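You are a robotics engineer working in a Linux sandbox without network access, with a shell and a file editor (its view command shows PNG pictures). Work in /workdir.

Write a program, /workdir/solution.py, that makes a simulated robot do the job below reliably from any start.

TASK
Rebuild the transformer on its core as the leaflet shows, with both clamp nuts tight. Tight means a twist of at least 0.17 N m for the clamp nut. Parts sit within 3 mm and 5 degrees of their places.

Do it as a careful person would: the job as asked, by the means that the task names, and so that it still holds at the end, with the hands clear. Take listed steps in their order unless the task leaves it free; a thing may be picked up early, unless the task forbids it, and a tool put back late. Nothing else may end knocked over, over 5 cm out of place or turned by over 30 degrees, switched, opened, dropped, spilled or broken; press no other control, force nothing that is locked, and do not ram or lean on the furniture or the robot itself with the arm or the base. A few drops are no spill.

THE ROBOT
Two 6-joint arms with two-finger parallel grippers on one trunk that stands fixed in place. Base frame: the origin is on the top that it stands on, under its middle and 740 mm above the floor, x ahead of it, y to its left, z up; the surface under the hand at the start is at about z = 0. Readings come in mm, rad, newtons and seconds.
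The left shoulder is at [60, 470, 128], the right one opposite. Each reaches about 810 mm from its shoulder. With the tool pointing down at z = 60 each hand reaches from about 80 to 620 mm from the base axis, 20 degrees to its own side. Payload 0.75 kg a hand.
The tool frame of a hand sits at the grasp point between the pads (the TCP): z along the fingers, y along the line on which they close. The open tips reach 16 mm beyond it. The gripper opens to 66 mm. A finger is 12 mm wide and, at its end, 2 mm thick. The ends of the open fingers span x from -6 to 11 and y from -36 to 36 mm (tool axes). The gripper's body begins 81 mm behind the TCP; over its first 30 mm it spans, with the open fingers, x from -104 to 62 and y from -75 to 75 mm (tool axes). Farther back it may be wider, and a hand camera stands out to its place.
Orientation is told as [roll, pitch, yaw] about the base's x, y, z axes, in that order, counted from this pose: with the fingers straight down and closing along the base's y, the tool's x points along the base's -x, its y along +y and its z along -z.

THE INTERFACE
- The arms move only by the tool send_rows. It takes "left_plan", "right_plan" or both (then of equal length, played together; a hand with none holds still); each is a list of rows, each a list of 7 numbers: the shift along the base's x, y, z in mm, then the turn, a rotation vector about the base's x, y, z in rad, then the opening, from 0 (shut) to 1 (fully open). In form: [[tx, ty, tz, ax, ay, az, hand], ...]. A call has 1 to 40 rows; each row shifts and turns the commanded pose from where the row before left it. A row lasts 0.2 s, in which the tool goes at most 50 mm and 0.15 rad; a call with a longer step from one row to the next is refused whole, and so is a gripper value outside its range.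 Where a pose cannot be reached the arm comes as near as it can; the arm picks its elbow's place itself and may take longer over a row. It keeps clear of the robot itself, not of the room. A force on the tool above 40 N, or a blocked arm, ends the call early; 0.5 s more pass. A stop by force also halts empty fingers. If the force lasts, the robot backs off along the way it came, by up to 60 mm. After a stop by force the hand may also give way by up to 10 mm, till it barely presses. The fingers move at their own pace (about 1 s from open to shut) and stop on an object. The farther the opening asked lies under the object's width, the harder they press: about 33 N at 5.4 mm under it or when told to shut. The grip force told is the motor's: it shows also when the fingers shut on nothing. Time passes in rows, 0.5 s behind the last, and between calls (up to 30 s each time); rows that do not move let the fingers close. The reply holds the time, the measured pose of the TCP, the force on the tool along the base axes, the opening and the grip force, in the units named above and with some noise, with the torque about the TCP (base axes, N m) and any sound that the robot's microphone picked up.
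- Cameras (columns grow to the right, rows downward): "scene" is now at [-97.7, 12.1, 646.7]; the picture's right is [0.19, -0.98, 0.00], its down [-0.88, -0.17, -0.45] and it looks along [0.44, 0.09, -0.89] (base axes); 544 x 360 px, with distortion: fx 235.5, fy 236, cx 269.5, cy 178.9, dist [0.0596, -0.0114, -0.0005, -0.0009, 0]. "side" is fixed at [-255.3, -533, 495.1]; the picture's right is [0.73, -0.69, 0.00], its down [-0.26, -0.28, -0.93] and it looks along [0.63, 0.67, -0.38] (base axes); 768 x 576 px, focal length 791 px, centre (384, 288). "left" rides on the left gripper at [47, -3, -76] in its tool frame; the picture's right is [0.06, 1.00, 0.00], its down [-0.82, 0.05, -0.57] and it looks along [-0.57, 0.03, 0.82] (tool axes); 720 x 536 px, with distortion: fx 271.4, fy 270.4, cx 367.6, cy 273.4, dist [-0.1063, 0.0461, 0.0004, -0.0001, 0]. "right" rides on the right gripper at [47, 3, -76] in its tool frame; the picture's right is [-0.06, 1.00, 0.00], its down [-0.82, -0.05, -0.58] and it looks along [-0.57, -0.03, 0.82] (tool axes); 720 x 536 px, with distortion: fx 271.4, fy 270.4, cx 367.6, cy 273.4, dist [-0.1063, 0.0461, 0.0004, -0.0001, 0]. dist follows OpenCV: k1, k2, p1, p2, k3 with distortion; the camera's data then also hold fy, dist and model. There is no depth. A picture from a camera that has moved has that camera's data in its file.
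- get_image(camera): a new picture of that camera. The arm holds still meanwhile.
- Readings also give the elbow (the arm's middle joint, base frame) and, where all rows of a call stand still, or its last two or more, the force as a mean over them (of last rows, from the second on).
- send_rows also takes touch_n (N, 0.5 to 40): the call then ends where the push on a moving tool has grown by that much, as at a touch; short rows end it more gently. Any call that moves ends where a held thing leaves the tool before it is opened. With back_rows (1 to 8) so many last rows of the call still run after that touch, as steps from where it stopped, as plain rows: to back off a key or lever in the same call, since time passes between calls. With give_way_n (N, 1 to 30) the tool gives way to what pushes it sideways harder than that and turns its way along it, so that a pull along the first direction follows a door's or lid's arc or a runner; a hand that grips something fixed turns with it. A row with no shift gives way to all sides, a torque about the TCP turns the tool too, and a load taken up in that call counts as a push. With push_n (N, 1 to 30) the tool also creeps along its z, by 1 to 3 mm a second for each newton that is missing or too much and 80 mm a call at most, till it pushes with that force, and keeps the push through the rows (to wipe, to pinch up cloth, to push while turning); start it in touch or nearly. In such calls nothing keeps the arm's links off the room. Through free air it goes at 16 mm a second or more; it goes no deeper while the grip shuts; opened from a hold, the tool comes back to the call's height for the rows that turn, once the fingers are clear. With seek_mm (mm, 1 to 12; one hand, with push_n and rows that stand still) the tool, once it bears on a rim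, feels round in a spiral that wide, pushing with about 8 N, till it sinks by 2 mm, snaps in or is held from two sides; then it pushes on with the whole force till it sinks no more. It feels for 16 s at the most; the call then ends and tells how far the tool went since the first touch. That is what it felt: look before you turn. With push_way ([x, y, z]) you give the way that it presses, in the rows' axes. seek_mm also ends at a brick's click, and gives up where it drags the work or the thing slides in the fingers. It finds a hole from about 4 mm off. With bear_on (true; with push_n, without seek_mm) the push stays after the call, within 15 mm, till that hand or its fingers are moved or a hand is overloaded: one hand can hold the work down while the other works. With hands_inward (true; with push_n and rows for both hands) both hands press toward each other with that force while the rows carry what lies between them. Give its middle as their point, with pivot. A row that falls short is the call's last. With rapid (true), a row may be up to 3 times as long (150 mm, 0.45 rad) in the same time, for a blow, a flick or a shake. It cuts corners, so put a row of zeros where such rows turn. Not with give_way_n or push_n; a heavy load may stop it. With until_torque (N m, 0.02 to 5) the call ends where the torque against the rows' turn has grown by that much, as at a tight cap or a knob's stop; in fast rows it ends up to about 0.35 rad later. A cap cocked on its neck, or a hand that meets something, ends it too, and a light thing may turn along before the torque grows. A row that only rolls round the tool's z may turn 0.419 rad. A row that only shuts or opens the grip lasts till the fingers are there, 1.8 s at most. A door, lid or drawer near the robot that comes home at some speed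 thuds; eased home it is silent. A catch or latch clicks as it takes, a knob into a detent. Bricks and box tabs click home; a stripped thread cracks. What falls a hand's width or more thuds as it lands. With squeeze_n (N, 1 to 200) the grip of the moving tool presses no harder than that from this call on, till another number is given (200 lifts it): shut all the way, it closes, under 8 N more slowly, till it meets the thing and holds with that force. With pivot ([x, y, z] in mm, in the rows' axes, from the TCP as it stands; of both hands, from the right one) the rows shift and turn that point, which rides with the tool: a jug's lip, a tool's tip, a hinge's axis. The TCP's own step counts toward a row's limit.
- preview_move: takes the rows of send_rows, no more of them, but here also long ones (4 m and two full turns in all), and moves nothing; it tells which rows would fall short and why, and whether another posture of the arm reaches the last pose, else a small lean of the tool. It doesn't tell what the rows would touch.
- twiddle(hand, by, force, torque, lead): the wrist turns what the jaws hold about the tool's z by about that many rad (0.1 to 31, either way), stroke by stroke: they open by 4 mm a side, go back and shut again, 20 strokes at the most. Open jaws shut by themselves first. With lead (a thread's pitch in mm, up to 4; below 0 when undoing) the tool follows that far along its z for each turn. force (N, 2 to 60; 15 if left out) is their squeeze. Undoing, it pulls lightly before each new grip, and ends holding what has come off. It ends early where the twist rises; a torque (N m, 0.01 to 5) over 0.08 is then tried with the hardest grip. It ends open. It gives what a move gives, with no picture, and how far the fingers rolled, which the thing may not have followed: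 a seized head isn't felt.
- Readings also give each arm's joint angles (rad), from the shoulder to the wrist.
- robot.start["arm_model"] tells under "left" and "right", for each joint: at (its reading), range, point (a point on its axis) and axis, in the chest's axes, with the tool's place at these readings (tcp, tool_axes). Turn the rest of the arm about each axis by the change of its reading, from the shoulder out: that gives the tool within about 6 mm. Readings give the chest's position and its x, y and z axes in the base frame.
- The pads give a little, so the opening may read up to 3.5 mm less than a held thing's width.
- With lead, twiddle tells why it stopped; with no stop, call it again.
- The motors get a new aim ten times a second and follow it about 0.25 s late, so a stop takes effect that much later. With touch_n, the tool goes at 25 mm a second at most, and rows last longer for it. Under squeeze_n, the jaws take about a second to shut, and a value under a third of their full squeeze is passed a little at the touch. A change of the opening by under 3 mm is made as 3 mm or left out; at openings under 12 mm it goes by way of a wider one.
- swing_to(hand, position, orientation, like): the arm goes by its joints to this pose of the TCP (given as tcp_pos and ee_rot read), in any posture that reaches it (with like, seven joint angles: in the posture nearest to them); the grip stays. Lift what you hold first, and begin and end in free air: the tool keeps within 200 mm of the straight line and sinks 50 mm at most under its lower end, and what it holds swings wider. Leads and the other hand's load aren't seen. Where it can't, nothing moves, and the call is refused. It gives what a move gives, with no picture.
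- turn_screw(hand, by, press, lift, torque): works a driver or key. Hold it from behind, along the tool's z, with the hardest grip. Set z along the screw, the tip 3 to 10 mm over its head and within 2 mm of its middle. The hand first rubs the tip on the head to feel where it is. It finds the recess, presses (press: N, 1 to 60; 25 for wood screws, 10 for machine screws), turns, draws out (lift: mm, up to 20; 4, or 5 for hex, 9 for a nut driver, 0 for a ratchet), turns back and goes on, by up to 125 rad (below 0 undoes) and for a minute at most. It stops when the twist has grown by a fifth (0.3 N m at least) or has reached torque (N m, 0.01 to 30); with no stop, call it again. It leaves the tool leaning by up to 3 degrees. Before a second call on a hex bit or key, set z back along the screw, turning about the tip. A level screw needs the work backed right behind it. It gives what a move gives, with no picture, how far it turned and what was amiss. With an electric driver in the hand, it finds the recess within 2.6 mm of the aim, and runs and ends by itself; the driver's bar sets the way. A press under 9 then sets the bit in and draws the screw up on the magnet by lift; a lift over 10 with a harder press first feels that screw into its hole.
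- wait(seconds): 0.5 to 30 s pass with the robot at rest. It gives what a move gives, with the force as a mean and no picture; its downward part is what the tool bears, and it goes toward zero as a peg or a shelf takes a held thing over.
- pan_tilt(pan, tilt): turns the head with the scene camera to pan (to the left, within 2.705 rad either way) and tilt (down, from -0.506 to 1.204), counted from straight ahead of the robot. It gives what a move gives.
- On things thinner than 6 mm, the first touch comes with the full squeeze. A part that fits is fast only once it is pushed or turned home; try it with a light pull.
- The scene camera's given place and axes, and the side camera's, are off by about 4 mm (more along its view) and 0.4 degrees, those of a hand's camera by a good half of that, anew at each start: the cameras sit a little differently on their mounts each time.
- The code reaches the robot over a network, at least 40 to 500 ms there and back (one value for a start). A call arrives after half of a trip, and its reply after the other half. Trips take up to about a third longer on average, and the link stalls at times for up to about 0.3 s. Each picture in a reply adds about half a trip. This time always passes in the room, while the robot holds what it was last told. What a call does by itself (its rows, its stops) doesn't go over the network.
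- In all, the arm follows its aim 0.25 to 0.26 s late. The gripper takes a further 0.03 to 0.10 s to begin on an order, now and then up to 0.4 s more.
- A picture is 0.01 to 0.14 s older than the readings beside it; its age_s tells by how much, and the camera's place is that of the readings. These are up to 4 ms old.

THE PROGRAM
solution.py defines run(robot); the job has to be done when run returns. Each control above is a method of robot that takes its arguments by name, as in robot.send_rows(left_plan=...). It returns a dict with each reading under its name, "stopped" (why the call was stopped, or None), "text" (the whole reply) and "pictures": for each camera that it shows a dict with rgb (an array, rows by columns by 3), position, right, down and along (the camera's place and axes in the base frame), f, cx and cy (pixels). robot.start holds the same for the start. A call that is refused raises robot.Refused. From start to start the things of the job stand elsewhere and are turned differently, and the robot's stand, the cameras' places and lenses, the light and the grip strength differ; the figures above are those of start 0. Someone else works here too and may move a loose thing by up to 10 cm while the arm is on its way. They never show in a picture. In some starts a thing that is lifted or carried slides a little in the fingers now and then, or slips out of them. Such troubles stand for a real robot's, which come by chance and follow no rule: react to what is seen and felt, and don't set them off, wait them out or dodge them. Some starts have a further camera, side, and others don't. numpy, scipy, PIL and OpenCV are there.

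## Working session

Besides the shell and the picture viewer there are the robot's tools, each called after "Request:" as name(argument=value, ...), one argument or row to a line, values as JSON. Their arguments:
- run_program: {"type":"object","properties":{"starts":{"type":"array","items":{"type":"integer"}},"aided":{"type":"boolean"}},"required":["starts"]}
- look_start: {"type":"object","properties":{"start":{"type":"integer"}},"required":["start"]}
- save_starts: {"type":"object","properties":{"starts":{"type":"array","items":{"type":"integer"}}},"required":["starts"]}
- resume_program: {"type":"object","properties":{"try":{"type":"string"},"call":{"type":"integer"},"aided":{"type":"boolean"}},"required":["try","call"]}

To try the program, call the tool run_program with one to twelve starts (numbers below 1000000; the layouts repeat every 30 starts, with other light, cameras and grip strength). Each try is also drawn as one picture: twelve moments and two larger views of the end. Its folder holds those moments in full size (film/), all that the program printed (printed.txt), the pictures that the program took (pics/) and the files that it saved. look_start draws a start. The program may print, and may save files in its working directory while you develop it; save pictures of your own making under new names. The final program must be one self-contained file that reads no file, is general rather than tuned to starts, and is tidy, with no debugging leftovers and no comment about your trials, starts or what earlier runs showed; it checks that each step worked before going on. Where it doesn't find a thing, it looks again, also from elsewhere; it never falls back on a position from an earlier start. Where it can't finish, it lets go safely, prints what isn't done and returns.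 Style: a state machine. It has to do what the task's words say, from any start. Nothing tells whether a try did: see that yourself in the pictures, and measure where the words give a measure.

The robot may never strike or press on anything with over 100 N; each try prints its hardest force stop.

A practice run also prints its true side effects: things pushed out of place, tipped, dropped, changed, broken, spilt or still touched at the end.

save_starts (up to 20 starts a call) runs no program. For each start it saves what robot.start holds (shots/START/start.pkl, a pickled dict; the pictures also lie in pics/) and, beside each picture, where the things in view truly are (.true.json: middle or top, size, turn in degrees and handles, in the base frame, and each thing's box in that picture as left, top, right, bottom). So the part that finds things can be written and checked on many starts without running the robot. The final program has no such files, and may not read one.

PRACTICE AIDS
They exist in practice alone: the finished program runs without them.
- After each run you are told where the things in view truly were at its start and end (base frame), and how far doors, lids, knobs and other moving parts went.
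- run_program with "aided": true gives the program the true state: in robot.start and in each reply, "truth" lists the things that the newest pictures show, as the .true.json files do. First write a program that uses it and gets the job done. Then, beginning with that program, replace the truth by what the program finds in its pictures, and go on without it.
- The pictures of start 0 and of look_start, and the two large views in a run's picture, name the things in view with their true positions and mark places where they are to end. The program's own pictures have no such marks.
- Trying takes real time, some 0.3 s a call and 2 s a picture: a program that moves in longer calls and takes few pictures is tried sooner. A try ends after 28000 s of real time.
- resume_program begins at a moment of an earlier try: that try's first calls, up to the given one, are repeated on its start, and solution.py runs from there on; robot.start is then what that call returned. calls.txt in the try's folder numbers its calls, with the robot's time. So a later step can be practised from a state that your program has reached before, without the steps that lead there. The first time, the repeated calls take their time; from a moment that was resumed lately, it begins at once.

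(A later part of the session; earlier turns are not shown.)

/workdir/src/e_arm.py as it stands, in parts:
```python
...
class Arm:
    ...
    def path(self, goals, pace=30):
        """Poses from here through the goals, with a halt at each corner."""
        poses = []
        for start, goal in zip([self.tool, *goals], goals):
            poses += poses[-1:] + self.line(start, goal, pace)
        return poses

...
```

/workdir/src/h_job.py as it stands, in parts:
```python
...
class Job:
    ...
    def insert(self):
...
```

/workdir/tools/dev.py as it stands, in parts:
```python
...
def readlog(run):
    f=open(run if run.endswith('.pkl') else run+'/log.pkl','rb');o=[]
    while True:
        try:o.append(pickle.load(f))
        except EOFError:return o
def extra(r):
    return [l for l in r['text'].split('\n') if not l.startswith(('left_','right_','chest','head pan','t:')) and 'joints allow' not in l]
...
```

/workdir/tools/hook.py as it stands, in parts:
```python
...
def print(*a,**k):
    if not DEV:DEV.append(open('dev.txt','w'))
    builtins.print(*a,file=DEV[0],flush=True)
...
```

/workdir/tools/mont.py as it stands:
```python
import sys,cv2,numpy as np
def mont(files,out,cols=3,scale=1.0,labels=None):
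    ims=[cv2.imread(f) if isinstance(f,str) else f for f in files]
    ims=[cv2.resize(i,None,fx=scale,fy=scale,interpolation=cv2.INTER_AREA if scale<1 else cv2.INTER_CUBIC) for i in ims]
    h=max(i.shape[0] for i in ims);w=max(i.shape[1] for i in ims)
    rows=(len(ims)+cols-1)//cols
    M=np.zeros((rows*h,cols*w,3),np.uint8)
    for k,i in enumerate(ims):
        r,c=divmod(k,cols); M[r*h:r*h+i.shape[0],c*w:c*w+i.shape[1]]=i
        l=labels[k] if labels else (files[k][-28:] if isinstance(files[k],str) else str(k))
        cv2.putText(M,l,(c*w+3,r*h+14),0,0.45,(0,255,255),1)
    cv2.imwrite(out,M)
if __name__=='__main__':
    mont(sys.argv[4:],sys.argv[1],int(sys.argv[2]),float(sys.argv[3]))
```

Request:
run_program(
  starts=[3,4,6,7,8,9,10,11,12,18,28,29],
  aided=true,
)

```text
start 3: the program ran to its end; ended at 320 s after 219 calls; force stops 9, the hardest at 40 N; side effects: tf yoke is still touched; picture: runs/029_start3/film.png
truly, at the start (base frame, mm): transformer core middle [301.0, 23.0, 53.0], turned -178.0 degrees; bare winding middle [376.0, 168.0, 10.0], turned -32.0 degrees; taped winding middle [389.0, -149.0, 10.0], turned -169.0 degrees; iron yoke middle [530.0, 16.0, 8.0], turned 82.0 degrees; clamp bar middle [444.0, 21.0, 5.0], turned -94.0 degrees; small iron shunt middle [259.0, -252.0, 5.0], turned 104.0 degrees; small iron shunt middle [483.0, -103.0, 5.0], turned 54.0 degrees; clamp nut middle [227.0, 102.0, 7.0], turned -104.0 degrees; clamp nut middle [152.0, 16.0, 7.0], turned -13.0 degrees; leaflet middle [676.0, 102.0, 133.0], turned -88.0 degrees
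truly, at the end (base frame, mm): transformer core middle [301.0, 23.0, 53.0], turned -178.0 degrees; bare winding middle [302.0, 23.0, 33.0], turned 2.0 degrees; taped winding middle [301.0, 23.0, 61.0], turned -178.0 degrees; iron yoke middle [265.0, -458.0, 19.0], turned -61.0 degrees; clamp bar middle [444.0, 21.0, 5.0], turned -94.0 degrees; small iron shunt middle [278.0, 23.0, 47.0], turned 2.0 degrees; small iron shunt middle [326.0, 24.0, 47.0], turned 2.0 degrees; clamp nut middle [227.0, 102.0, 7.0], turned -104.0 degrees; clamp nut middle [152.0, 16.0, 7.0], turned -13.0 degrees; battery cell middle [363.0, -869.0, 39.0], turned -90.0 degrees; rusty cell middle [407.0, -869.0, 39.0], turned -90.0 degrees
c177 SET_DOWN: the right hand met something
c179 RECOVER: the right hand met something
c181 RECOVER: the right hand met something
c183 RECOVER: the right hand met something
c185 RECOVER: the right hand met something
c187 RECOVER: the right hand met something
c189 RECOVER: the right hand met something
c191 RECOVER: the right hand met something
c193 RECOVER: the right hand met something
c206 SET_DOWN: the yoke doesn't get down to the table
c219 SET_DOWN: the yoke doesn't get down to the table
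c219 Not done: the yoke isn't fitted; the clamp bar isn't fitted; the nut isn't fitted; the nut isn't fitted
real 475 s

start 4: the program ran to its end; ended at 559 s after 373 calls; force stops 0; side effects: none; picture: runs/029_start4/film.png
truly, at the start (base frame, mm): transformer core middle [119.0, 184.0, 53.0], turned 154.0 degrees; bare winding middle [332.0, 239.0, 10.0], turned -144.0 degrees; taped winding middle [243.0, -172.0, 10.0], turned -27.0 degrees; iron yoke middle [142.0, 14.0, 8.0], turned -112.0 degrees; clamp bar middle [379.0, 58.0, 5.0], turned -99.0 degrees; small iron shunt middle [56.0, -87.0, 5.0], turned 60.0 degrees; small iron shunt middle [304.0, -73.0, 5.0], turned -122.0 degrees; clamp nut middle [404.0, 206.0, 7.0], turned 82.0 degrees; clamp nut middle [389.0, -207.0, 7.0], turned -54.0 degrees; leaflet middle [538.0, 57.0, 133.0], turned -90.0 degrees
truly, at the end (base frame, mm): transformer core middle [119.0, 184.0, 53.0], turned 155.0 degrees; bare winding middle [119.0, 184.0, 33.0], turned 156.0 degrees; taped winding middle [119.0, 184.0, 61.0], turned 155.0 degrees; iron yoke middle [120.0, 184.0, 79.0], turned -25.0 degrees; clamp bar middle [120.0, 184.0, 92.0], turned -25.0 degrees; small iron shunt middle [98.0, 194.0, 47.0], turned 155.0 degrees; small iron shunt middle [141.0, 175.0, 47.0], turned -24.0 degrees; clamp nut middle [181.0, 155.0, 109.0], turned 113.0 degrees; clamp nut middle [58.0, 213.0, 109.0], turned 14.0 degrees
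c373 Done; the nuts hold 0.20 and 0.20 N m.
real 769 s

start 6: the program ran to its end; ended at 98 s after 30 calls; force stops 0; side effects: none; picture: runs/029_start6/film.png
truly, at the start (base frame, mm): transformer core middle [214.0, 305.0, 53.0], turned -61.0 degrees; bare winding middle [94.0, 158.0, 10.0], turned 177.0 degrees; taped winding middle [340.0, -61.0, 10.0], turned 146.0 degrees; iron yoke middle [222.0, -42.0, 8.0], turned 14.0 degrees; clamp bar middle [321.0, -232.0, 5.0], turned -31.0 degrees; small iron shunt middle [185.0, -247.0, 5.0], turned -179.0 degrees; small iron shunt middle [110.0, -26.0, 5.0], turned -118.0 degrees; clamp nut middle [71.0, -116.0, 7.0], turned 129.0 degrees; clamp nut middle [326.0, 99.0, 7.0], turned -65.0 degrees; leaflet middle [516.0, 81.0, 133.0], turned -90.0 degrees
truly, at the end (base frame, mm): transformer core middle [214.0, 305.0, 53.0], turned -61.0 degrees; bare winding middle [94.0, 158.0, 10.0], turned 177.0 degrees; taped winding middle [340.0, -61.0, 10.0], turned 146.0 degrees; iron yoke middle [222.0, -42.0, 8.0], turned 14.0 degrees; clamp bar middle [321.0, -232.0, 5.0], turned -31.0 degrees; small iron shunt middle [185.0, -247.0, 5.0], turned -179.0 degrees; small iron shunt middle [110.0, -26.0, 5.0], turned -118.0 degrees; clamp nut middle [71.0, -116.0, 7.0], turned 129.0 degrees; clamp nut middle [326.0, 99.0, 7.0], turned -65.0 degrees
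c13 CALIBRATE: the left hand met something
c16 CALIBRATE: the left hand met something
c19 CALIBRATE: the left hand met something
c22 CALIBRATE: the left hand met something
c25 CALIBRATE: the left hand met something
c28 CALIBRATE: the left hand met something
c30 Not done: the bare winding isn't fitted; the shunt isn't fitted; the shunt isn't fitted; the taped winding isn't fitted; the yoke isn't fitted; the clamp bar isn't fitted; the nut isn't fitted; the nut isn't fitted
real 235 s

start 7: the program ran to its end; ended at 676 s after 456 calls; force stops 0; side effects: none; picture: runs/029_start7/film.png
truly, at the start (base frame, mm): transformer core middle [388.0, 51.0, 53.0], turned 91.0 degrees; bare winding middle [347.0, 229.0, 10.0], turned 132.0 degrees; taped winding middle [496.0, 103.0, 10.0], turned -167.0 degrees; iron yoke middle [374.0, -107.0, 8.0], turned 101.0 degrees; clamp bar middle [166.0, -40.0, 5.0], turned 76.0 degrees; small iron shunt middle [421.0, -209.0, 5.0], turned -159.0 degrees; small iron shunt middle [276.0, 108.0, 5.0], turned 148.0 degrees; clamp nut middle [497.0, -5.0, 7.0], turned 108.0 degrees; clamp nut middle [430.0, -86.0, 7.0], turned 107.0 degrees; leaflet middle [664.0, 44.0, 133.0], turned -90.0 degrees
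truly, at the end (base frame, mm): transformer core middle [348.0, 88.0, 53.0], turned 83.0 degrees; bare winding middle [348.0, 87.0, 33.0], turned 83.0 degrees; taped winding middle [348.0, 87.0, 61.0], turned 83.0 degrees; iron yoke middle [348.0, 87.0, 79.0], turned -97.0 degrees; clamp bar middle [349.0, 88.0, 92.0], turned 83.0 degrees; small iron shunt middle [351.0, 111.0, 47.0], turned 83.0 degrees; small iron shunt middle [345.0, 63.0, 47.0], turned -97.0 degrees; clamp nut middle [356.0, 155.0, 109.0], turned 164.0 degrees; clamp nut middle [340.0, 20.0, 109.0], turned -147.0 degrees
c456 Done; the nuts hold 0.20 and 0.20 N m.
real 878 s

start 8: the program ran to its end; ended at 649 s after 433 calls; force stops 0; side effects: none; picture: runs/029_start8/film.png
truly, at the start (base frame, mm): transformer core middle [360.0, 44.0, 53.0], turned -93.0 degrees; bare winding middle [376.0, 274.0, 10.0], turned 159.0 degrees; taped winding middle [216.0, -112.0, 10.0], turned -54.0 degrees; iron yoke middle [254.0, 190.0, 8.0], turned -26.0 degrees; clamp bar middle [477.0, 46.0, 5.0], turned -89.0 degrees; small iron shunt middle [274.0, 97.0, 5.0], turned 153.0 degrees; small iron shunt middle [309.0, -76.0, 5.0], turned 81.0 degrees; clamp nut middle [364.0, -88.0, 7.0], turned 2.0 degrees; clamp nut middle [475.0, -121.0, 7.0], turned 12.0 degrees; leaflet middle [632.0, 119.0, 133.0], turned -85.0 degrees
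truly, at the end (base frame, mm): transformer core middle [360.0, 44.0, 53.0], turned -93.0 degrees; bare winding middle [360.0, 43.0, 33.0], turned 87.0 degrees; taped winding middle [360.0, 44.0, 61.0], turned -93.0 degrees; iron yoke middle [360.0, 44.0, 79.0], turned -94.0 degrees; clamp bar middle [359.0, 43.0, 92.0], turned -93.0 degrees; small iron shunt middle [359.0, 19.0, 47.0], turned 87.0 degrees; small iron shunt middle [361.0, 67.0, 47.0], turned 87.0 degrees; clamp nut middle [363.0, 112.0, 109.0], turned 82.0 degrees; clamp nut middle [356.0, -24.0, 109.0], turned 46.0 degrees
c64 TAKE: the shunt isn't where it was
c433 Done; the nuts hold 0.20 and 0.20 N m.
real 830 s

start 9: the program ran to its end; ended at 708 s after 439 calls; force stops 0; side effects: none; picture: runs/029_start9/film.png
truly, at the start (base frame, mm): transformer core middle [450.0, 55.0, 53.0], turned -116.0 degrees; bare winding middle [116.0, 131.0, 10.0], turned 14.0 degrees; taped winding middle [324.0, -133.0, 10.0], turned 59.0 degrees; iron yoke middle [305.0, -18.0, 8.0], turned -106.0 degrees; clamp bar middle [140.0, -95.0, 5.0], turned 9.0 degrees; small iron shunt middle [180.0, 26.0, 5.0], turned -15.0 degrees; small iron shunt middle [470.0, -170.0, 5.0], turned -7.0 degrees; clamp nut middle [319.0, 189.0, 7.0], turned -44.0 degrees; clamp nut middle [400.0, -95.0, 7.0], turned -34.0 degrees; leaflet middle [649.0, 88.0, 133.0], turned -92.0 degrees
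truly, at the end (base frame, mm): transformer core middle [397.0, 107.0, 53.0], turned -118.0 degrees; bare winding middle [397.0, 108.0, 33.0], turned 62.0 degrees; taped winding middle [397.0, 108.0, 61.0], turned 62.0 degrees; iron yoke middle [397.0, 108.0, 79.0], turned -120.0 degrees; clamp bar middle [397.0, 107.0, 92.0], turned -119.0 degrees; small iron shunt middle [386.0, 85.0, 47.0], turned -119.0 degrees; small iron shunt middle [409.0, 127.0, 47.0], turned 62.0 degrees; clamp nut middle [365.0, 47.0, 109.0], turned -29.0 degrees; clamp nut middle [429.0, 167.0, 109.0], turned 89.0 degrees
c156 TAKE: the shunt isn't where it was
c439 Done; the nuts hold 0.20 and 0.20 N m.
real 888 s

start 10: the program ran to its end; ended at 599 s after 390 calls; force stops 0; side effects: none; picture: runs/029_start10/film.png
truly, at the start (base frame, mm): transformer core middle [294.0, 84.0, 53.0], turned 37.0 degrees; bare winding middle [223.0, 236.0, 10.0], turned -5.0 degrees; taped winding middle [295.0, -91.0, 10.0], turned 11.0 degrees; iron yoke middle [45.0, 186.0, 8.0], turned -180.0 degrees; clamp bar middle [111.0, -29.0, 5.0], turned -105.0 degrees; small iron shunt middle [330.0, -166.0, 5.0], turned -40.0 degrees; small iron shunt middle [362.0, -235.0, 5.0], turned -124.0 degrees; clamp nut middle [99.0, 104.0, 7.0], turned 61.0 degrees; clamp nut middle [217.0, -130.0, 7.0], turned -150.0 degrees; leaflet middle [564.0, 74.0, 133.0], turned -87.0 degrees
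truly, at the end (base frame, mm): transformer core middle [293.0, 84.0, 53.0], turned 37.0 degrees; bare winding middle [293.0, 84.0, 33.0], turned -143.0 degrees; taped winding middle [293.0, 84.0, 61.0], turned 37.0 degrees; iron yoke middle [293.0, 84.0, 79.0], turned -142.0 degrees; clamp bar middle [293.0, 84.0, 92.0], turned -143.0 degrees; small iron shunt middle [312.0, 98.0, 47.0], turned -143.0 degrees; small iron shunt middle [274.0, 69.0, 47.0], turned -143.0 degrees; clamp nut middle [239.0, 43.0, 109.0], turned 130.0 degrees; clamp nut middle [348.0, 125.0, 109.0], turned -4.0 degrees
c261 TAKE: the clamp bar isn't where it was
c390 Done; the nuts hold 0.20 and 0.20 N m.
real 820 s

start 11: the program ran to its end; ended at 497 s after 333 calls; force stops 0; side effects: none; picture: runs/029_start11/film.png
truly, at the start (base frame, mm): transformer core middle [199.0, 36.0, 53.0], turned 120.0 degrees; bare winding middle [382.0, 316.0, 10.0], turned 123.0 degrees; taped winding middle [326.0, -166.0, 10.0], turned -19.0 degrees; iron yoke middle [159.0, 230.0, 8.0], turned -133.0 degrees; clamp bar middle [332.0, -13.0, 5.0], turned 80.0 degrees; small iron shunt middle [242.0, -148.0, 5.0], turned -71.0 degrees; small iron shunt middle [357.0, 113.0, 5.0], turned -179.0 degrees; clamp nut middle [397.0, -53.0, 7.0], turned -139.0 degrees; clamp nut middle [433.0, -239.0, 7.0], turned -33.0 degrees; leaflet middle [614.0, 60.0, 133.0], turned -92.0 degrees
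truly, at the end (base frame, mm): transformer core middle [200.0, 36.0, 53.0], turned 120.0 degrees; bare winding middle [200.0, 37.0, 33.0], turned 120.0 degrees; taped winding middle [199.0, 37.0, 61.0], turned 120.0 degrees; iron yoke middle [200.0, 36.0, 79.0], turned -59.0 degrees; clamp bar middle [200.0, 36.0, 92.0], turned 120.0 degrees; small iron shunt middle [188.0, 58.0, 47.0], turned -61.0 degrees; small iron shunt middle [210.0, 15.0, 47.0], turned 120.0 degrees; clamp nut middle [166.0, 95.0, 109.0], turned -22.0 degrees; clamp nut middle [233.0, -23.0, 109.0], turned 46.0 degrees
c333 Done; the nuts hold 0.20 and 0.20 N m.
real 681 s

start 12: the program ran to its end; ended at 708 s after 470 calls; force stops 0; side effects: none; picture: runs/029_start12/film.png
truly, at the start (base frame, mm): transformer core middle [417.0, 37.0, 53.0], turned -81.0 degrees; bare winding middle [275.0, 84.0, 10.0], turned 51.0 degrees; taped winding middle [433.0, -151.0, 10.0], turned 69.0 degrees; iron yoke middle [255.0, -22.0, 8.0], turned 28.0 degrees; clamp bar middle [427.0, 293.0, 5.0], turned -27.0 degrees; small iron shunt middle [468.0, -219.0, 5.0], turned 104.0 degrees; small iron shunt middle [316.0, -128.0, 5.0], turned 39.0 degrees; clamp nut middle [512.0, 131.0, 7.0], turned -25.0 degrees; clamp nut middle [533.0, -59.0, 7.0], turned 160.0 degrees; leaflet middle [670.0, 44.0, 133.0], turned -91.0 degrees
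truly, at the end (base frame, mm): transformer core middle [363.0, 108.0, 53.0], turned -103.0 degrees; bare winding middle [363.0, 109.0, 33.0], turned -103.0 degrees; taped winding middle [364.0, 108.0, 61.0], turned 77.0 degrees; iron yoke middle [364.0, 108.0, 79.0], turned 77.0 degrees; clamp bar middle [364.0, 108.0, 92.0], turned -103.0 degrees; small iron shunt middle [368.0, 131.0, 47.0], turned 77.0 degrees; small iron shunt middle [357.0, 84.0, 47.0], turned 77.0 degrees; clamp nut middle [348.0, 42.0, 109.0], turned -11.0 degrees; clamp nut middle [378.0, 174.0, 109.0], turned -88.0 degrees
c124 CARRY: the part slipped out of the fingers
c284 TAKE: the yoke isn't where it was
c470 Done; the nuts hold 0.20 and 0.20 N m.
real 902 s

start 18: the program ran to its end; ended at 645 s after 400 calls; force stops 0; side effects: none; picture: runs/029_start18/film.png
truly, at the start (base frame, mm): transformer core middle [383.0, 47.0, 53.0], turned -91.0 degrees; bare winding middle [458.0, 274.0, 10.0], turned 170.0 degrees; taped winding middle [394.0, -137.0, 10.0], turned -15.0 degrees; iron yoke middle [152.0, 53.0, 8.0], turned -150.0 degrees; clamp bar middle [209.0, -36.0, 5.0], turned -180.0 degrees; small iron shunt middle [299.0, -97.0, 5.0], turned 150.0 degrees; small iron shunt middle [292.0, -249.0, 5.0], turned 42.0 degrees; clamp nut middle [401.0, 172.0, 7.0], turned 94.0 degrees; clamp nut middle [489.0, -162.0, 7.0], turned -173.0 degrees; leaflet middle [678.0, 37.0, 133.0], turned -88.0 degrees
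truly, at the end (base frame, mm): transformer core middle [351.0, 41.0, 53.0], turned -91.0 degrees; bare winding middle [351.0, 41.0, 33.0], turned 89.0 degrees; taped winding middle [351.0, 41.0, 61.0], turned -91.0 degrees; iron yoke middle [351.0, 41.0, 79.0], turned -91.0 degrees; clamp bar middle [351.0, 41.0, 92.0], turned 89.0 degrees; small iron shunt middle [351.0, 64.0, 47.0], turned 90.0 degrees; small iron shunt middle [351.0, 18.0, 47.0], turned 89.0 degrees; clamp nut middle [352.0, 109.0, 109.0], turned 175.0 degrees; clamp nut middle [351.0, -27.0, 109.0], turned -106.0 degrees
c46 TAKE: the bare winding isn't where it was
c400 Done; the nuts hold 0.20 and 0.20 N m.
real 853 s

start 28: the program ran to its end; ended at 632 s after 392 calls; force stops 0; side effects: none; picture: runs/029_start28/film.png
truly, at the start (base frame, mm): transformer core middle [367.0, 69.0, 53.0], turned -81.0 degrees; bare winding middle [473.0, 91.0, 10.0], turned 99.0 degrees; taped winding middle [460.0, -190.0, 10.0], turned -126.0 degrees; iron yoke middle [301.0, 262.0, 8.0], turned -64.0 degrees; clamp bar middle [225.0, 110.0, 5.0], turned -80.0 degrees; small iron shunt middle [263.0, -37.0, 5.0], turned -46.0 degrees; small iron shunt middle [250.0, -130.0, 5.0], turned 148.0 degrees; clamp nut middle [380.0, 226.0, 7.0], turned 55.0 degrees; clamp nut middle [338.0, -80.0, 7.0], turned -2.0 degrees; leaflet middle [643.0, 69.0, 133.0], turned -95.0 degrees
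truly, at the end (base frame, mm): transformer core middle [347.0, 93.0, 53.0], turned -82.0 degrees; bare winding middle [347.0, 92.0, 33.0], turned 98.0 degrees; taped winding middle [347.0, 93.0, 61.0], turned -82.0 degrees; iron yoke middle [347.0, 92.0, 79.0], turned -82.0 degrees; clamp bar middle [346.0, 93.0, 92.0], turned -82.0 degrees; small iron shunt middle [350.0, 68.0, 47.0], turned -82.0 degrees; small iron shunt middle [344.0, 116.0, 47.0], turned 98.0 degrees; clamp nut middle [356.0, 25.0, 109.0], turned 129.0 degrees; clamp nut middle [337.0, 160.0, 109.0], turned 112.0 degrees
c392 Done; the nuts hold 0.20 and 0.20 N m.
real 809 s

start 29: the program ran to its end; ended at 635 s after 392 calls; force stops 0; side effects: none; picture: runs/029_start29/film.png
truly, at the start (base frame, mm): transformer core middle [413.0, 17.0, 53.0], turned -11.0 degrees; bare winding middle [284.0, 289.0, 10.0], turned -179.0 degrees; taped winding middle [454.0, -191.0, 10.0], turned -178.0 degrees; iron yoke middle [352.0, 169.0, 8.0], turned 85.0 degrees; clamp bar middle [454.0, 179.0, 5.0], turned -72.0 degrees; small iron shunt middle [196.0, 18.0, 5.0], turned 68.0 degrees; small iron shunt middle [277.0, -57.0, 5.0], turned 25.0 degrees; clamp nut middle [438.0, -115.0, 7.0], turned -77.0 degrees; clamp nut middle [322.0, -178.0, 7.0], turned -42.0 degrees; leaflet middle [671.0, 75.0, 133.0], turned -90.0 degrees
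truly, at the end (base frame, mm): transformer core middle [366.0, 56.0, 53.0], turned 12.0 degrees; bare winding middle [366.0, 55.0, 33.0], turned -167.0 degrees; taped winding middle [366.0, 55.0, 61.0], turned 12.0 degrees; iron yoke middle [366.0, 56.0, 79.0], turned -168.0 degrees; clamp bar middle [367.0, 55.0, 92.0], turned 12.0 degrees; small iron shunt middle [390.0, 60.0, 47.0], turned -168.0 degrees; small iron shunt middle [342.0, 50.0, 47.0], turned -167.0 degrees; clamp nut middle [299.0, 41.0, 109.0], turned 48.0 degrees; clamp nut middle [432.0, 70.0, 109.0], turned 95.0 degrees
c392 Done; the nuts hold 0.20 and 0.20 N m.
real 806 s
```

```bash
cd /workdir && cat runs/029_start6/dev.txt | head -60; grep -n -i "stop\|block" runs/029_start6/calls.txt | head
```

```text
    v001 c0 fingers s0.88 n49 chi3 [-2.2 -2.3 -1.7 -0.1  0.   0.2]
    v002 c0 fingers s0.89 n49 chi1 [ 0.6 -1.  -1.8 -0.1  0.   0.1]
== SURVEY call 0 7s t=0 
    move [280 451 230] err [-0.9 -0.8  1.7 -0.1 -0.6  0.1] F [ 6 -1  4] 
    move [ 280 -451  230] err [-4.6  0.2 -3.2  0.2 -0.8 -0.3] F [7 2 3] 
== PLAN call 3 60s t=8 
== CALIBRATE call 3 60s t=8 
    move [ 307 -106  180] err [ 4.4  0.4 -2.3 -0.7 -0.2  0.3] F [-5 -8 -3] 
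    v003 c5 taped winding s0.86 n201 chi1 [ 5.1 12.9  0.7  1.  -0.8  2. ]
    v004 c5 taped winding s0.43 n205 chi2 [ 1.2  7.2 10.1  0.6 -0.7  2.3]
    v005 c5 yoke s0.68 n183 chi5 [ 0.9 -3.4 -1.6 -2.  -0.9  1.5]
    move [320 -79 165] err [-2.7  1.5  1.1  0.7 -0.1  0.1] F [-6 -9 -3] 
    v006 c7 taped winding s0.73 n203 chi1 [ 0.3 -1.1 -0.3  0.1  0.2  0.3]
    v007 c7 taped winding s0.31 n215 chi1 [ 0.1 -0.6 -1.2  0.1  0.2  0.1]
    v008 c7 yoke s0.75 n151 chi2 [-0.2 -1.2  0.3 -0.6  0.2  0.2]
    move [321 -77 165] err [-0.6 -2.2  2.4 -0.2  0.3 -0.2] F [ 0 -1  0] 
    v009 c9 taped winding s0.76 n209 chi4 [-0.9 -1.7 -1.2  0.2  0.5  0.1]
    v010 c9 taped winding s0.27 n213 chi0 [ 0.1 -0.6 -0.4  0.1  0.2  0.1]
    v011 c9 yoke s0.76 n54 chi0 [ 0.2 -0.7 -0.  -0.   0.  -0. ]
    move [ 265 -163  165] err [ 1.6  0.3 -1.1 -0.4 -0.1  0.1] F [4 8 2] 
    v012 c11 taped winding s0.83 n183 chi1 [-0.4  0.9  0.8  0.3 -0.1 -0.1]
    v013 c11 taped winding s0.44 n184 chi2 [ 0.5  0.7  0.4 -0.3  0.   0.1]
    v014 c11 yoke s0.80 n92 chi0 [ 0.2  0.4  0.6  0.   0.  -0. ]
== PLAN call 11 111s t=37 
== CALIBRATE call 11 111s t=37 
    move [ 280 -451  230] err [ 3.3  1.   1.4 -0.2 -0.6 -0.1] F [ 1  1 -4] 
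!! CALIBRATE: the left hand met something
== RECOVER call 13 116s t=44 
== SURVEY call 13 116s t=44 
    move [280 451 230] err [ 0.2 -0.4 -0.2 -0.1  0.2 -0.4] F [-4  1 -5] 
== PLAN call 15 141s t=46 
== CALIBRATE call 15 141s t=46 
!! CALIBRATE: the left hand met something
== RECOVER call 16 146s t=54 
== SURVEY call 16 146s t=54 
    move [280 451 230] err [-1.4  0.2 -0.7 -0.   0.2 -0. ] F [-5  0 -5] 
== PLAN call 18 155s t=56 
== CALIBRATE call 18 155s t=56 
!! CALIBRATE: the left hand met something
== RECOVER call 19 160s t=64 
== SURVEY call 19 160s t=64 
    move [280 451 230] err [ 0.2 -0.3 -2.2 -0.2  0.2  0.1] F [-5  0 -5] 
== PLAN call 21 178s t=66 
== CALIBRATE call 21 178s t=66 
!! CALIBRATE: the left hand met something
== RECOVER call 22 182s t=75 
== SURVEY call 22 182s t=75 
    move [280 451 230] err [ 0.3  0.9  0.9 -0.  -0.1 -0.1] F [-4  0 -5] 
== PLAN call 24 199s t=77 
== CALIBRATE call 24 199s t=77 
!! CALIBRATE: the left hand met something
== RECOVER call 25 204s t=85 
== SURVEY call 25 204s t=85 
    move [280 451 230] err [ 1.4 -1.5 -0.6 -0.   0.2 -0.1] F [-5  0 -5] 
== PLAN call 27 217s t=87 
== CALIBRATE call 27 217s t=87 
!! CALIBRATE: the left hand met something
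== RECOVER call 28 221s t=96 
== SURVEY call 28 221s t=96 
    move [280 451 230] err [ 1.  -0.7 -1.3 -0.1  0.6 -0.1] F [-5 -1 -5] 
```

```bash
cd /workdir && grep -n "== TAKE" runs/029_start3/dev.txt; awk '/== TAKE call 16[0-9]/,0' runs/029_start3/dev.txt | head -90
```

```text
44:== TAKE call 20 122s t=60 ('left', 'bare winding', array([376., 168.]), 'lean 0', 'seat', '0.0')
91:== TAKE call 55 195s t=102 ('right', 'shunt', array([ 260., -252.]), 'lean 0', 'seat', '0.2')
137:== TAKE call 98 269s t=158 ('right', 'shunt', array([ 485., -103.]), 'lean 0', 'seat', '1.9')
185:== TAKE call 142 336s t=211 ('right', 'taped winding', array([ 392., -150.]), 'lean 0', 'seat', '0.8')
229:== TAKE call 166 387s t=244 ('right', 'yoke', array([531.,  17.]), 'lean 36', array([110., -60.]), '6.3')
== TAKE call 166 387s t=244 ('right', 'yoke', array([531.,  17.]), 'lean 36', array([110., -60.]), '6.3')
    move [530   9  80] err [ 0.2 -0.2 -0.4 -0.3 -0.3 -0.8] F [-11  -8  -1] 
    v076 c168 yoke s0.67 n139 chi8 [-2.  -1.7 -1.5 -0.2  0.1 -0.9]
    move [528   8  39] err [ 0.7  0.2  3.5  0.3 -0.4 -0.2] F [16 12 -3] 
    v077 c170 yoke s0.67 n183 chi20 [-0.4  1.6 -2.2 -0.2  0.1  0.1]
    move [528  11  33] err [ 0.   0.4 -0.4 -0.2  0.3  0.2] F [3 2 3] 
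    move [528  11  23] err [-1.1 -1.2 -3.6 -0.1  0.1  0. ] F [-13  -9   1] 
    nudge True 3 calls [ 0.54 -0.51  0.1 ] [ 0.3 -0.3 -0.3]
    closed 31.7 23.4
== SET_DOWN call 176 403s t=260 
!! SET_DOWN: the right hand met something
== RECOVER call 177 404s t=262 
!! RECOVER: the right hand met something
== RECOVER call 179 407s t=265 
!! RECOVER: the right hand met something
== RECOVER call 181 409s t=267 
!! RECOVER: the right hand met something
== RECOVER call 183 411s t=269 
!! RECOVER: the right hand met something
== RECOVER call 185 413s t=272 
!! RECOVER: the right hand met something
== RECOVER call 187 416s t=274 
!! RECOVER: the right hand met something
== RECOVER call 189 418s t=276 
!! RECOVER: the right hand met something
== RECOVER call 191 421s t=278 
!! RECOVER: the right hand met something
== RECOVER call 193 423s t=281 
    move [477 -43 190] err [ 0.5  1.1  3.4 -6.   5.8  0.3] F [ 5  4 -7] 
== SURVEY call 195 426s t=284 
    move [ 280 -451  230] err [ 0.6  0.2 -3.6 -0.5  0.9  0.2] F [ 6  1 -1] 
== PLAN call 197 433s t=288 
== SET_DOWN call 197 433s t=288 
    move [ 266 -453   52] err [ 0.1 -4.  -0.3 -0.7  0.6 -0.6] F [ 0  0 -1] 
    v078 c199 yoke s0.80 n147 chi1 [ 0.4 -0.5  0.1 -2.7 -1.3 -0.2]
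    move [ 266 -454   34] err [-1.  -0.4 -0.5  0.1  0.2 -0. ] F [0 0 0] 
    move [ 266 -454   24] err [-1.1 -0.3 -8.7  0.1  0.1  0.1] F [1 1 1] ["right hand out of reach, approached as far as the arm can: row 1 (row 1: the arm would meet the robot's body; short by 9.0 mm and 0.0 rad)"]
    dip 0.2 [ 267.2 -453.8   32.5] F [0 0 1]
    dip 0.2 [ 267.  -454.    32.3] F [0 0 1]
    dip 0.2 [ 267.  -454.    32.2] F [0 2 0]
    dip -0.1 [ 267.  -454.2   32.3] F [0 2 0]
    v079 c206 yoke s0.72 n147 chi0 [-0.1  0.   0.  -0.1  0.2 -0. ]
!! SET_DOWN: the yoke doesn't get down to the table
== RECOVER call 206 449s t=300 
    move [ 267 -456  190] err [-1.8 -1.7  2.2  0.2 -0.5  0.1] F [ 2  0 -8] 
== SURVEY call 208 453s t=304 
    move [ 280 -451  230] err [-0.6  0.2  1.4 -1.8 -2.5  0.8] F [-5  0 -9] 
== PLAN call 210 458s t=307 
== SET_DOWN call 210 458s t=307 
    move [ 266 -454   52] err [-0.3 -2.4 -4.7 -1.6  2.7 -1.7] F [0 1 1] 
    v080 c212 yoke s0.86 n147 chi0 [ 0.  -0.  -0.1 -0.  -0.  -0. ]
    move [ 266 -454   34] err [-0.   0.1 -0.2 -0.1  0.1 -0.1] F [-5 -1 -2] 
    move [ 266 -454   24] err [-0.9 -0.7 -7.6  0.   0.4  0.2] F [-2 -1  0] ["right hand out of reach, approached as far as the arm can: row 1 (row 1: the arm would meet the robot's body; short by 9.0 mm and 0.017 rad)"]
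    dip 0.1 [ 267.2 -453.2   31.5] F [-1  1  0]
    dip 0.1 [ 267.2 -453.2   31.4] F [-1  0 -1]
    dip 0.1 [ 267.2 -453.2   31.4] F [ 0  1 -1]
    dip 0.0 [ 267.2 -453.2   31.4] F [-1  0 -2]
    v081 c219 yoke s0.72 n147 chi0 [-0.   0.1  0.1  0.   0.  -0. ]
!! SET_DOWN: the yoke doesn't get down to the table
!! Not done: the yoke isn't fitted; the clamp bar isn't fitted; the nut isn't fitted; the nut isn't fitted
```

View /workdir/runs/029_start3/film.png

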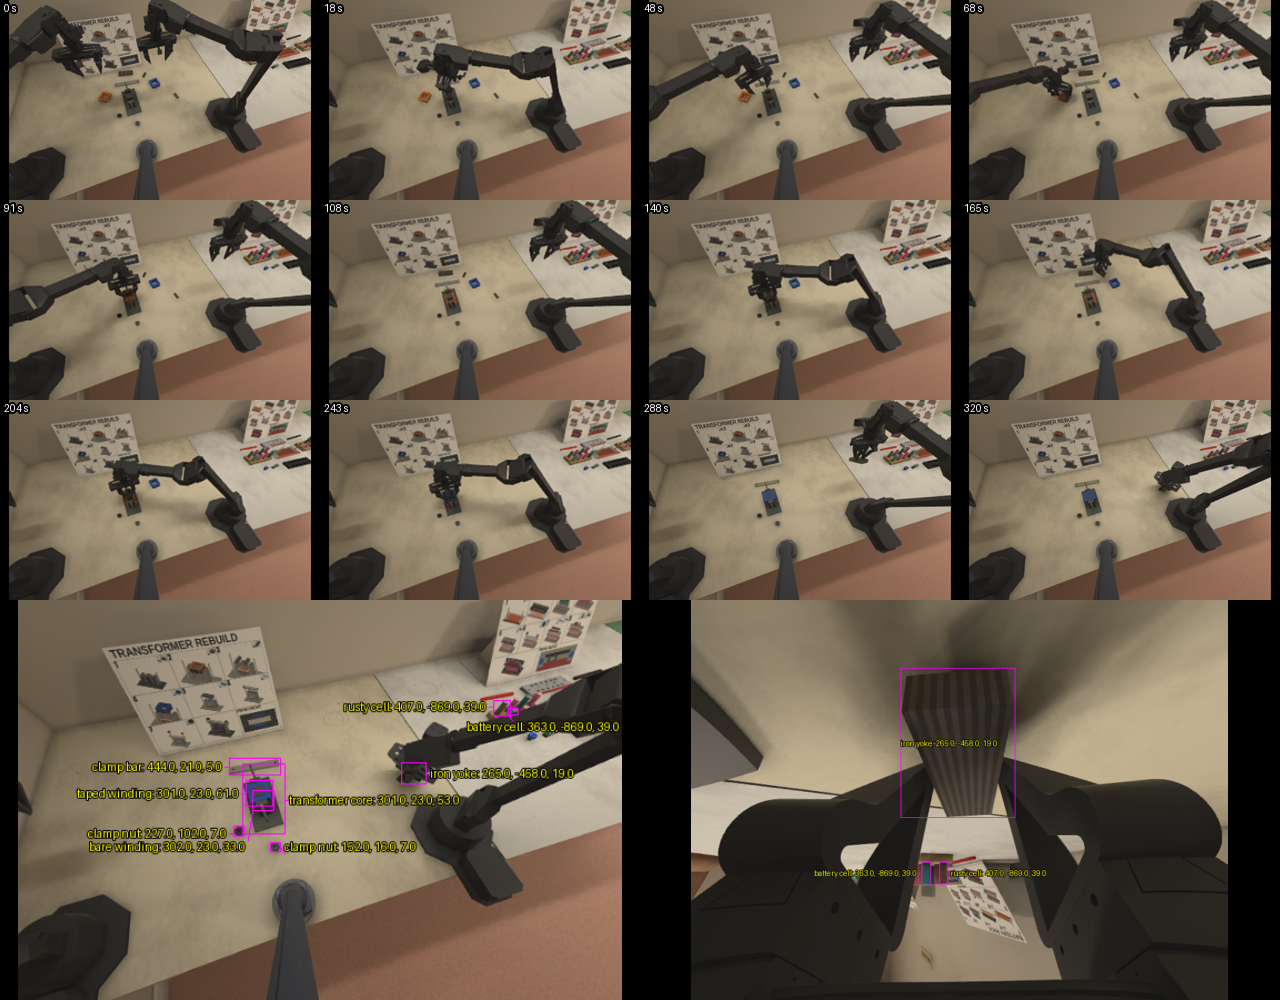

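```bash
cd /workdir && cat tools/lib.py tools/dev.py | head -120; ls runs/029_start3 | grep -v "^v\|^ck"
```

```text
import glob,sys
sys.path.insert(0,'/workdir/tools')
from common import *
from dev import *
from mont import mont
for _f in sorted(glob.glob('/workdir/src/*.py')):
    exec(compile(open(_f).read(),_f,'exec'))
def draw(view,fits,scale=1,box=None,g=0.6):
    im=gain(view.rgb,g)
    if box is None: box=(0,0,*view.size)
    if box=='auto':
        px=np.vstack([(f.outline if hasattr(f,'outline') else f).pixels for f in fits]); lo=np.maximum(px.min(0)-15,0).astype(int);hi=np.minimum(px.max(0)+15,view.size).astype(int);box=(*lo,*(hi-lo))
    x,y,w,h=box
    if scale>20: scale=scale/max(w,h)
    im=cv2.resize(im[y:y+h,x:x+w],None,fx=scale,fy=scale,interpolation=cv2.INTER_CUBIC)
    for f in fits:
        if hasattr(f,'outline'):
            if not f.count: continue
            px=view.project(apply(f.pose,f.outline.local));sup=f.support if len(f.support)==len(px) else np.zeros(len(px))
        else: px=f.pixels;sup=np.ones(len(px))
        for p,s in zip(px,sup):
            q=(p-[x,y]+0.5)*scale-0.5
            cv2.circle(im,(int(round(q[0]*4)),int(round(q[1]*4))),3,(0,255,0) if s>0.4 else (0,0,255),-1,cv2.LINE_AA,2)
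    return im
def tpose(t): return flat_pose(t['centre'][0],t['centre'][1],rad(t['yaw']),t['foot_top_z'][0])
def rpose(r,h): return pose(r[h+'_tcp_pos'],rmat(r[h+'_ee_rot']))
KIND={'transformer core':'core','bare winding':'bare winding','taped winding':'taped winding','iron yoke':'yoke','clamp bar':'clamp bar','small iron shunt':'shunt','clamp nut':'nut','leaflet':'leaflet'}
def fits(run):
    """Replays the searches of a run: yields (n, name, view, T, free, others, attached, pose, score)."""
    L=readlog('runs/'+run);f=open('runs/'+run+'/fits.pkl','rb');calls=[x for x in L if x[0] not in('start','note')];off=None
    sh=lambda l:[(SHAPES[s] if isinstance(s,str) else s,P) for s,P in l]
    while True:
        try:n,c,name,cam,T,free,o,a,P,sc=pickle.load(f)
        except EOFError:return
        if name=='fingers':off=0;continue
        if off is None: off=c-1-[i for i,x in enumerate(calls) if x[0]=='get_image' and x[1]['camera']!='scene'][0]
        k,kw,r=calls[c-1-off];v=View(r['pictures'][kw['camera']]);v.camera=cam;v.reply=r
        yield n,name,v,T,free,sh(o),sh(a),P,sc
import numpy as np, pickle, os, time
from scipy.spatial.transform import Rotation as Rot
R0=np.diag([-1.,1,-1])
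def rmat(rpy): return Rot.from_euler('xyz',rpy).as_matrix()@R0
class Log:
    """Wraps the robot and records every call."""
    def __init__(s,robot,name='log.pkl'):
        s.r=robot;s.start=robot.start;s.Refused=robot.Refused;s.f=open(name,'wb');s.n=0
        pickle.dump(('start',{},robot.start),s.f)
    def note(s,*a): pickle.dump(('note',a,{}),s.f);s.f.flush()
    def __getattr__(s,k):
        fn=getattr(s.r,k)
        def call(**kw):
            r=fn(**kw);s.n+=1
            pickle.dump((k,kw,r),s.f);s.f.flush();return r
        return call
def readlog(run):
    f=open(run if run.endswith('.pkl') else run+'/log.pkl','rb');o=[]
    while True:
        try:o.append(pickle.load(f))
        except EOFError:return o
def extra(r):
    return [l for l in r['text'].split('\n') if not l.startswith(('left_','right_','chest','head pan','t:')) and 'joints allow' not in l]
class Simple:
    def __init__(s,robot):
        s.r=robot;st=robot.start;s.last=st
        s.cmd={h:[np.array(st[h+'_tcp_pos']),rmat(st[h+'_ee_rot'])] for h in('left','right')}
    def go(s,h,p,R,op=1,step=35,rest=1,**kw):
        p=np.array(p,float)
        if np.ndim(R)==1:R=rmat(R)
        d=p-s.cmd[h][0]; a=Rot.from_matrix(R@s.cmd[h][1].T).as_rotvec()
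        n=int(max(1,np.ceil(np.linalg.norm(d)/step),np.ceil(np.linalg.norm(a)/0.14)))
        r=s.r.send_rows(**{h+'_plan':[[*(d/n),*(a/n),op]]*n+[[0]*6+[op]]*rest},**kw)
        s.cmd[h]=[p,R];s.last=r
        e=extra(r)
        if e or r['stopped']:print(h,p,r['stopped'],e)
        return r
class Kin:
    def __init__(s,model):
        k=[0,1,3,4,5,6]
        s.at=np.array(model['at'])[k];s.ax=np.array(model['axis'])[k];s.ax/=np.linalg.norm(s.ax,axis=1)[:,None]
        s.pt=np.array(model['point'])[k]+[0,0,128];s.p0=np.array(model['tcp'])+[0,0,128.]
        u,_,v=np.linalg.svd(np.array(model['tool_axes']).T);s.R0=u@v
    def fk(s,q,jac=False):
        R=np.eye(3);t=np.zeros(3);A=[];P=[]
        for a,p,d in zip(s.ax,s.pt,q-s.at):
            A.append(R@a);P.append(R@p+t)
            Q=Rot.from_rotvec(a*d).as_matrix();t=t+R@(p-Q@p);R=R@Q
        p=R@s.p0+t;R=R@s.R0
        if jac:
            A=np.array(A);return p,R,np.vstack([np.cross(A,p-np.array(P)).T,A.T])
        return p,R
    def ik(s,p,R,q):
        q=np.array(q,float)
        for i in range(30):
            a,B,J=s.fk(q,True);e=np.r_[p-a,Rot.from_matrix(R@B.T).as_rotvec()]
            d=np.linalg.solve(J,e);q=q+d*min(1,0.3/max(abs(d).max(),1e-9))
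            if abs(d).max()<1e-7:break
        return q
def jq(r,h): return np.array(r[h+'_joint angles'])[[0,1,3,4,5,6]]
calls.txt
dev.txt
film
film.png
fits.pkl
log.pkl
pics
printed.txt
solution.py
```

```bash
cd /workdir && cat > tools/calls.py <<'E'
import sys;sys.path.insert(0,'/workdir/tools')
from dev import *
np.set_printoptions(suppress=True,linewidth=200,precision=2)
L=[x for x in readlog('/workdir/runs/'+sys.argv[1]) if x[0]!='note']
for n in range(int(sys.argv[2]),int(sys.argv[3])+1):
    k,kw,r=L[n]
    if k!='send_rows':print(n,k,kw);continue
    h=[a for a in kw if a.endswith('plan')][0][:-5];P=np.array(kw[h+'_plan'])
    print(n,h,len(P),'rows sum',P[:,:6].sum(0),'->',r[h+'_tcp_pos'],r[h+'_ee_rot'],'F',r[h+'_force'],'q',np.delete(r[h+'_joint angles'],2),r['stopped'],extra(r))
    if len(sys.argv)>4:print(P)
E
python tools/calls.py 029_start6 12 16; python tools/calls.py 029_start3 175 181; python tools/calls.py 029_start6 13 13 v;  python tools/calls.py 029_start3 177 177 v
```

```text
12 right 11 rows sum [  17.82 -293.21   64.01   -0.01    0.     -0.98] -> [281.2, -454.1, 231.9] [-0.016, 0.005, 0.039] F [1.0, 0.6, -4.5] q [ 0.09 -0.45  2.   -0.02  1.6   0.05] None []
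13 left 8 rows sum [ -72.05 -145.84  -50.84   -0.     -0.     -0.83] -> [226.6, 344.1, 192.3] [-0.007, 0.003, -0.618] F [0.6, -0.3, -2.0] q [ 0.64 -0.49  2.16  0.01  1.48  0.02] stopped in row 7 (left hand): the arm was blocked; the commanded pose is now the measured one ['the left upper arm leant on something, up to 19 N', 'stops so far: 1', 'stopped in row 7 (left hand): the arm was blocked; the commanded pose is now the measured one']
14 left 6 rows sum [ 54.56 108.38  38.48   0.    -0.     0.62] -> [279.8, 451.4, 230.1] [0.002, -0.004, 0.007] F [-4.4, 0.8, -4.9] q [ 0.09 -0.46  2.01 -0.    1.59  0.09] None ['stops so far: 1']
15 get_image {'camera': 'scene'}
16 left 8 rows sum [ -73.37 -145.46  -53.79    0.      0.01   -0.84] -> [228.1, 346.1, 192.6] [-0.002, 0.002, -0.609] F [1.0, -0.6, -1.0] q [ 0.63 -0.49  2.16  0.    1.48  0.02] stopped in row 7 (left hand): the arm was blocked; the commanded pose is now the measured one ['the left upper arm leant on something, up to 18 N', 'stops so far: 2', 'stopped in row 7 (left hand): the arm was blocked; the commanded pose is now the measured one']
175 right 2 rows sum [-0.04 -0.18 -0.99 -0.    0.   -0.  ] -> [535.7, 3.2, 30.3] [0.047, -0.676, 1.403] F [-10.1, -6.1, 0.6] q [ 0.64  1.01  0.74  0.59  0.99 -1.  ] None []
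176 right 2 rows sum [0. 0. 0. 0. 0. 0.] -> [535.6, 3.1, 30.3] [0.05, -0.675, 1.399] F [3.3, 1.4, 5.1] q [ 0.64  1.01  0.74  0.59  0.99 -1.  ] None []
177 right 27 rows sum [-415.96  -73.73   16.69   -0.04   -0.04    0.61] -> [532.3, -1.0, 30.5] [0.068, -0.658, 1.396] F [7.3, 4.3, 2.1] q [ 0.64  1.    0.75  0.58  1.01 -1.  ] stopped in row 3 (right hand): the force on the tool passed its limit at 40 N (the readings are from after the stop); the commanded pose is now the measured one ['stops so far: 1, the hardest at 40 N', 'stopped in row 3 (right hand): the force on the tool passed its limit at 40 N (the readings are from after the stop); the commanded pose is now the measured one']
178 right 2 rows sum [-2.63 -1.73  1.37 -0.01  0.01 -0.01] -> [531.2, -1.8, 30.6] [0.079, -0.651, 1.384] F [1.2, 0.8, 0.6] q [ 0.64  1.    0.75  0.58  1.02 -0.98] None ['stops so far: 1, the hardest at 40 N']
179 right 7 rows sum [ -7.83  -5.72 175.51   0.12  -0.12   0.01] -> [524.4, -6.7, 63.4] [0.136, -0.595, 1.361] F [5.3, 3.3, -0.7] q [ 0.64  0.99  0.62  0.53  1.2  -0.88] stopped in row 5 (right hand): the force on the tool passed its limit at 40 N (the readings are from after the stop); the commanded pose is now the measured one ['stops so far: 2, the hardest at 40 N', 'stopped in row 5 (right hand): the force on the tool passed its limit at 40 N (the readings are from after the stop); the commanded pose is now the measured one']
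180 right 2 rows sum [-2.38 -1.9   1.4  -0.01  0.01 -0.01] -> [522.2, -9.6, 59.5] [0.152, -0.574, 1.346] F [-3.6, -2.2, -4.0] q [ 0.64  0.99  0.63  0.52  1.21 -0.86] None ['stops so far: 2, the hardest at 40 N']
181 right 6 rows sum [ -6.5   -6.15 146.45   0.14  -0.15   0.  ] -> [517.3, -12.0, 69.8] [0.183, -0.552, 1.328] F [5.4, 4.3, -1.9] q [ 0.64  0.99  0.59  0.51  1.27 -0.82] stopped in row 4 (right hand): the force on the tool passed its limit at 40 N (the readings are from after the stop); the commanded pose is now the measured one ['stops so far: 3, the hardest at 40 N', 'stopped in row 4 (right hand): the force on the tool passed its limit at 40 N (the readings are from after the stop); the commanded pose is now the measured one']
13 left 8 rows sum [ -72.05 -145.84  -50.84   -0.     -0.     -0.83] -> [226.6, 344.1, 192.3] [-0.007, 0.003, -0.618] F [0.6, -0.3, -2.0] q [ 0.64 -0.49  2.16  0.01  1.48  0.02] stopped in row 7 (left hand): the arm was blocked; the commanded pose is now the measured one ['the left upper arm leant on something, up to 19 N', 'stops so far: 1', 'stopped in row 7 (left hand): the arm was blocked; the commanded pose is now the measured one']
[[-10.36 -21.55  -7.17  -0.    -0.    -0.12   1.  ]
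 [-10.34 -20.56  -7.09  -0.    -0.    -0.12   1.  ]
 [-10.34 -20.58  -7.    -0.    -0.    -0.12   1.  ]
 [-10.35 -20.62  -6.91  -0.    -0.    -0.12   1.  ]
 [ -9.76 -21.08  -9.     0.     0.01  -0.12   1.  ]
 [-10.45 -20.71  -6.84  -0.    -0.    -0.12   1.  ]
 [-10.46 -20.74  -6.81  -0.    -0.    -0.12   1.  ]
 [  0.     0.     0.     0.     0.     0.     1.  ]]
177 right 27 rows sum [-415.96  -73.73   16.69   -0.04   -0.04    0.61] -> [532.3, -1.0, 30.5] [0.068, -0.658, 1.396] F [7.3, 4.3, 2.1] q [ 0.64  1.    0.75  0.58  1.01 -1.  ] stopped in row 3 (right hand): the force on the tool passed its limit at 40 N (the readings are from after the stop); the commanded pose is now the measured one ['stops so far: 1, the hardest at 40 N', 'stopped in row 3 (right hand): the force on the tool passed its limit at 40 N (the readings are from after the stop); the commanded pose is now the measured one']
[[  0.22  -3.02  43.1    0.02  -0.03  -0.     0.  ]
 [  0.04   0.22  33.42   0.02  -0.03   0.     0.  ]
 [ -1.69  -1.03  28.7    0.02  -0.02   0.     0.  ]
 [ -1.74  -1.02  28.67   0.02  -0.02   0.     0.  ]
 [ -1.8   -1.02  28.63   0.02  -0.02   0.     0.  ]
 [  0.     0.     0.     0.     0.     0.     0.  ]
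 [-29.09  -3.28  -6.18  -0.02   0.01   0.04   0.  ]
 [-27.49  -4.68  -2.06  -0.02   0.     0.04   0.  ]
 [-27.58  -4.66  -1.97  -0.01   0.     0.04   0.  ]
 [-27.64  -4.66  -1.88  -0.01   0.     0.04   0.  ]
 [-27.68  -4.67  -1.78  -0.01   0.     0.04   0.  ]
 [-27.71  -4.69  -1.69  -0.01   0.     0.04   0.  ]
 [-27.72  -4.71  -1.59  -0.01   0.     0.04   0.  ]
 [-27.73  -4.74  -1.49  -0.01   0.     0.04   0.  ]
 [-27.73  -4.77  -1.39  -0.01   0.01   0.04   0.  ]
 [-27.72  -4.81  -1.29  -0.01   0.01   0.04   0.  ]
 [-27.7   -4.85  -1.19  -0.     0.01   0.04   0.  ]
 [-27.67  -4.89  -1.1   -0.     0.01   0.04   0.  ]
 [-27.63  -4.93  -1.    -0.     0.01   0.04   0.  ]
 [-27.58  -4.98  -0.9   -0.     0.01   0.04   0.  ]
 [-27.51  -5.01  -0.81   0.     0.01   0.04   0.  ]
 [  0.     0.     0.     0.     0.     0.     0.  ]
 [  1.41   1.19 -34.56  -0.01   0.    -0.     0.  ]
 [  1.19   0.44 -28.33  -0.    -0.    -0.01   0.  ]
 [  1.26   0.43 -28.32  -0.    -0.    -0.01   0.  ]
 [  1.32   0.43 -28.31  -0.    -0.    -0.01   0.  ]
 [  0.     0.     0.     0.     0.     0.     0.  ]]
```

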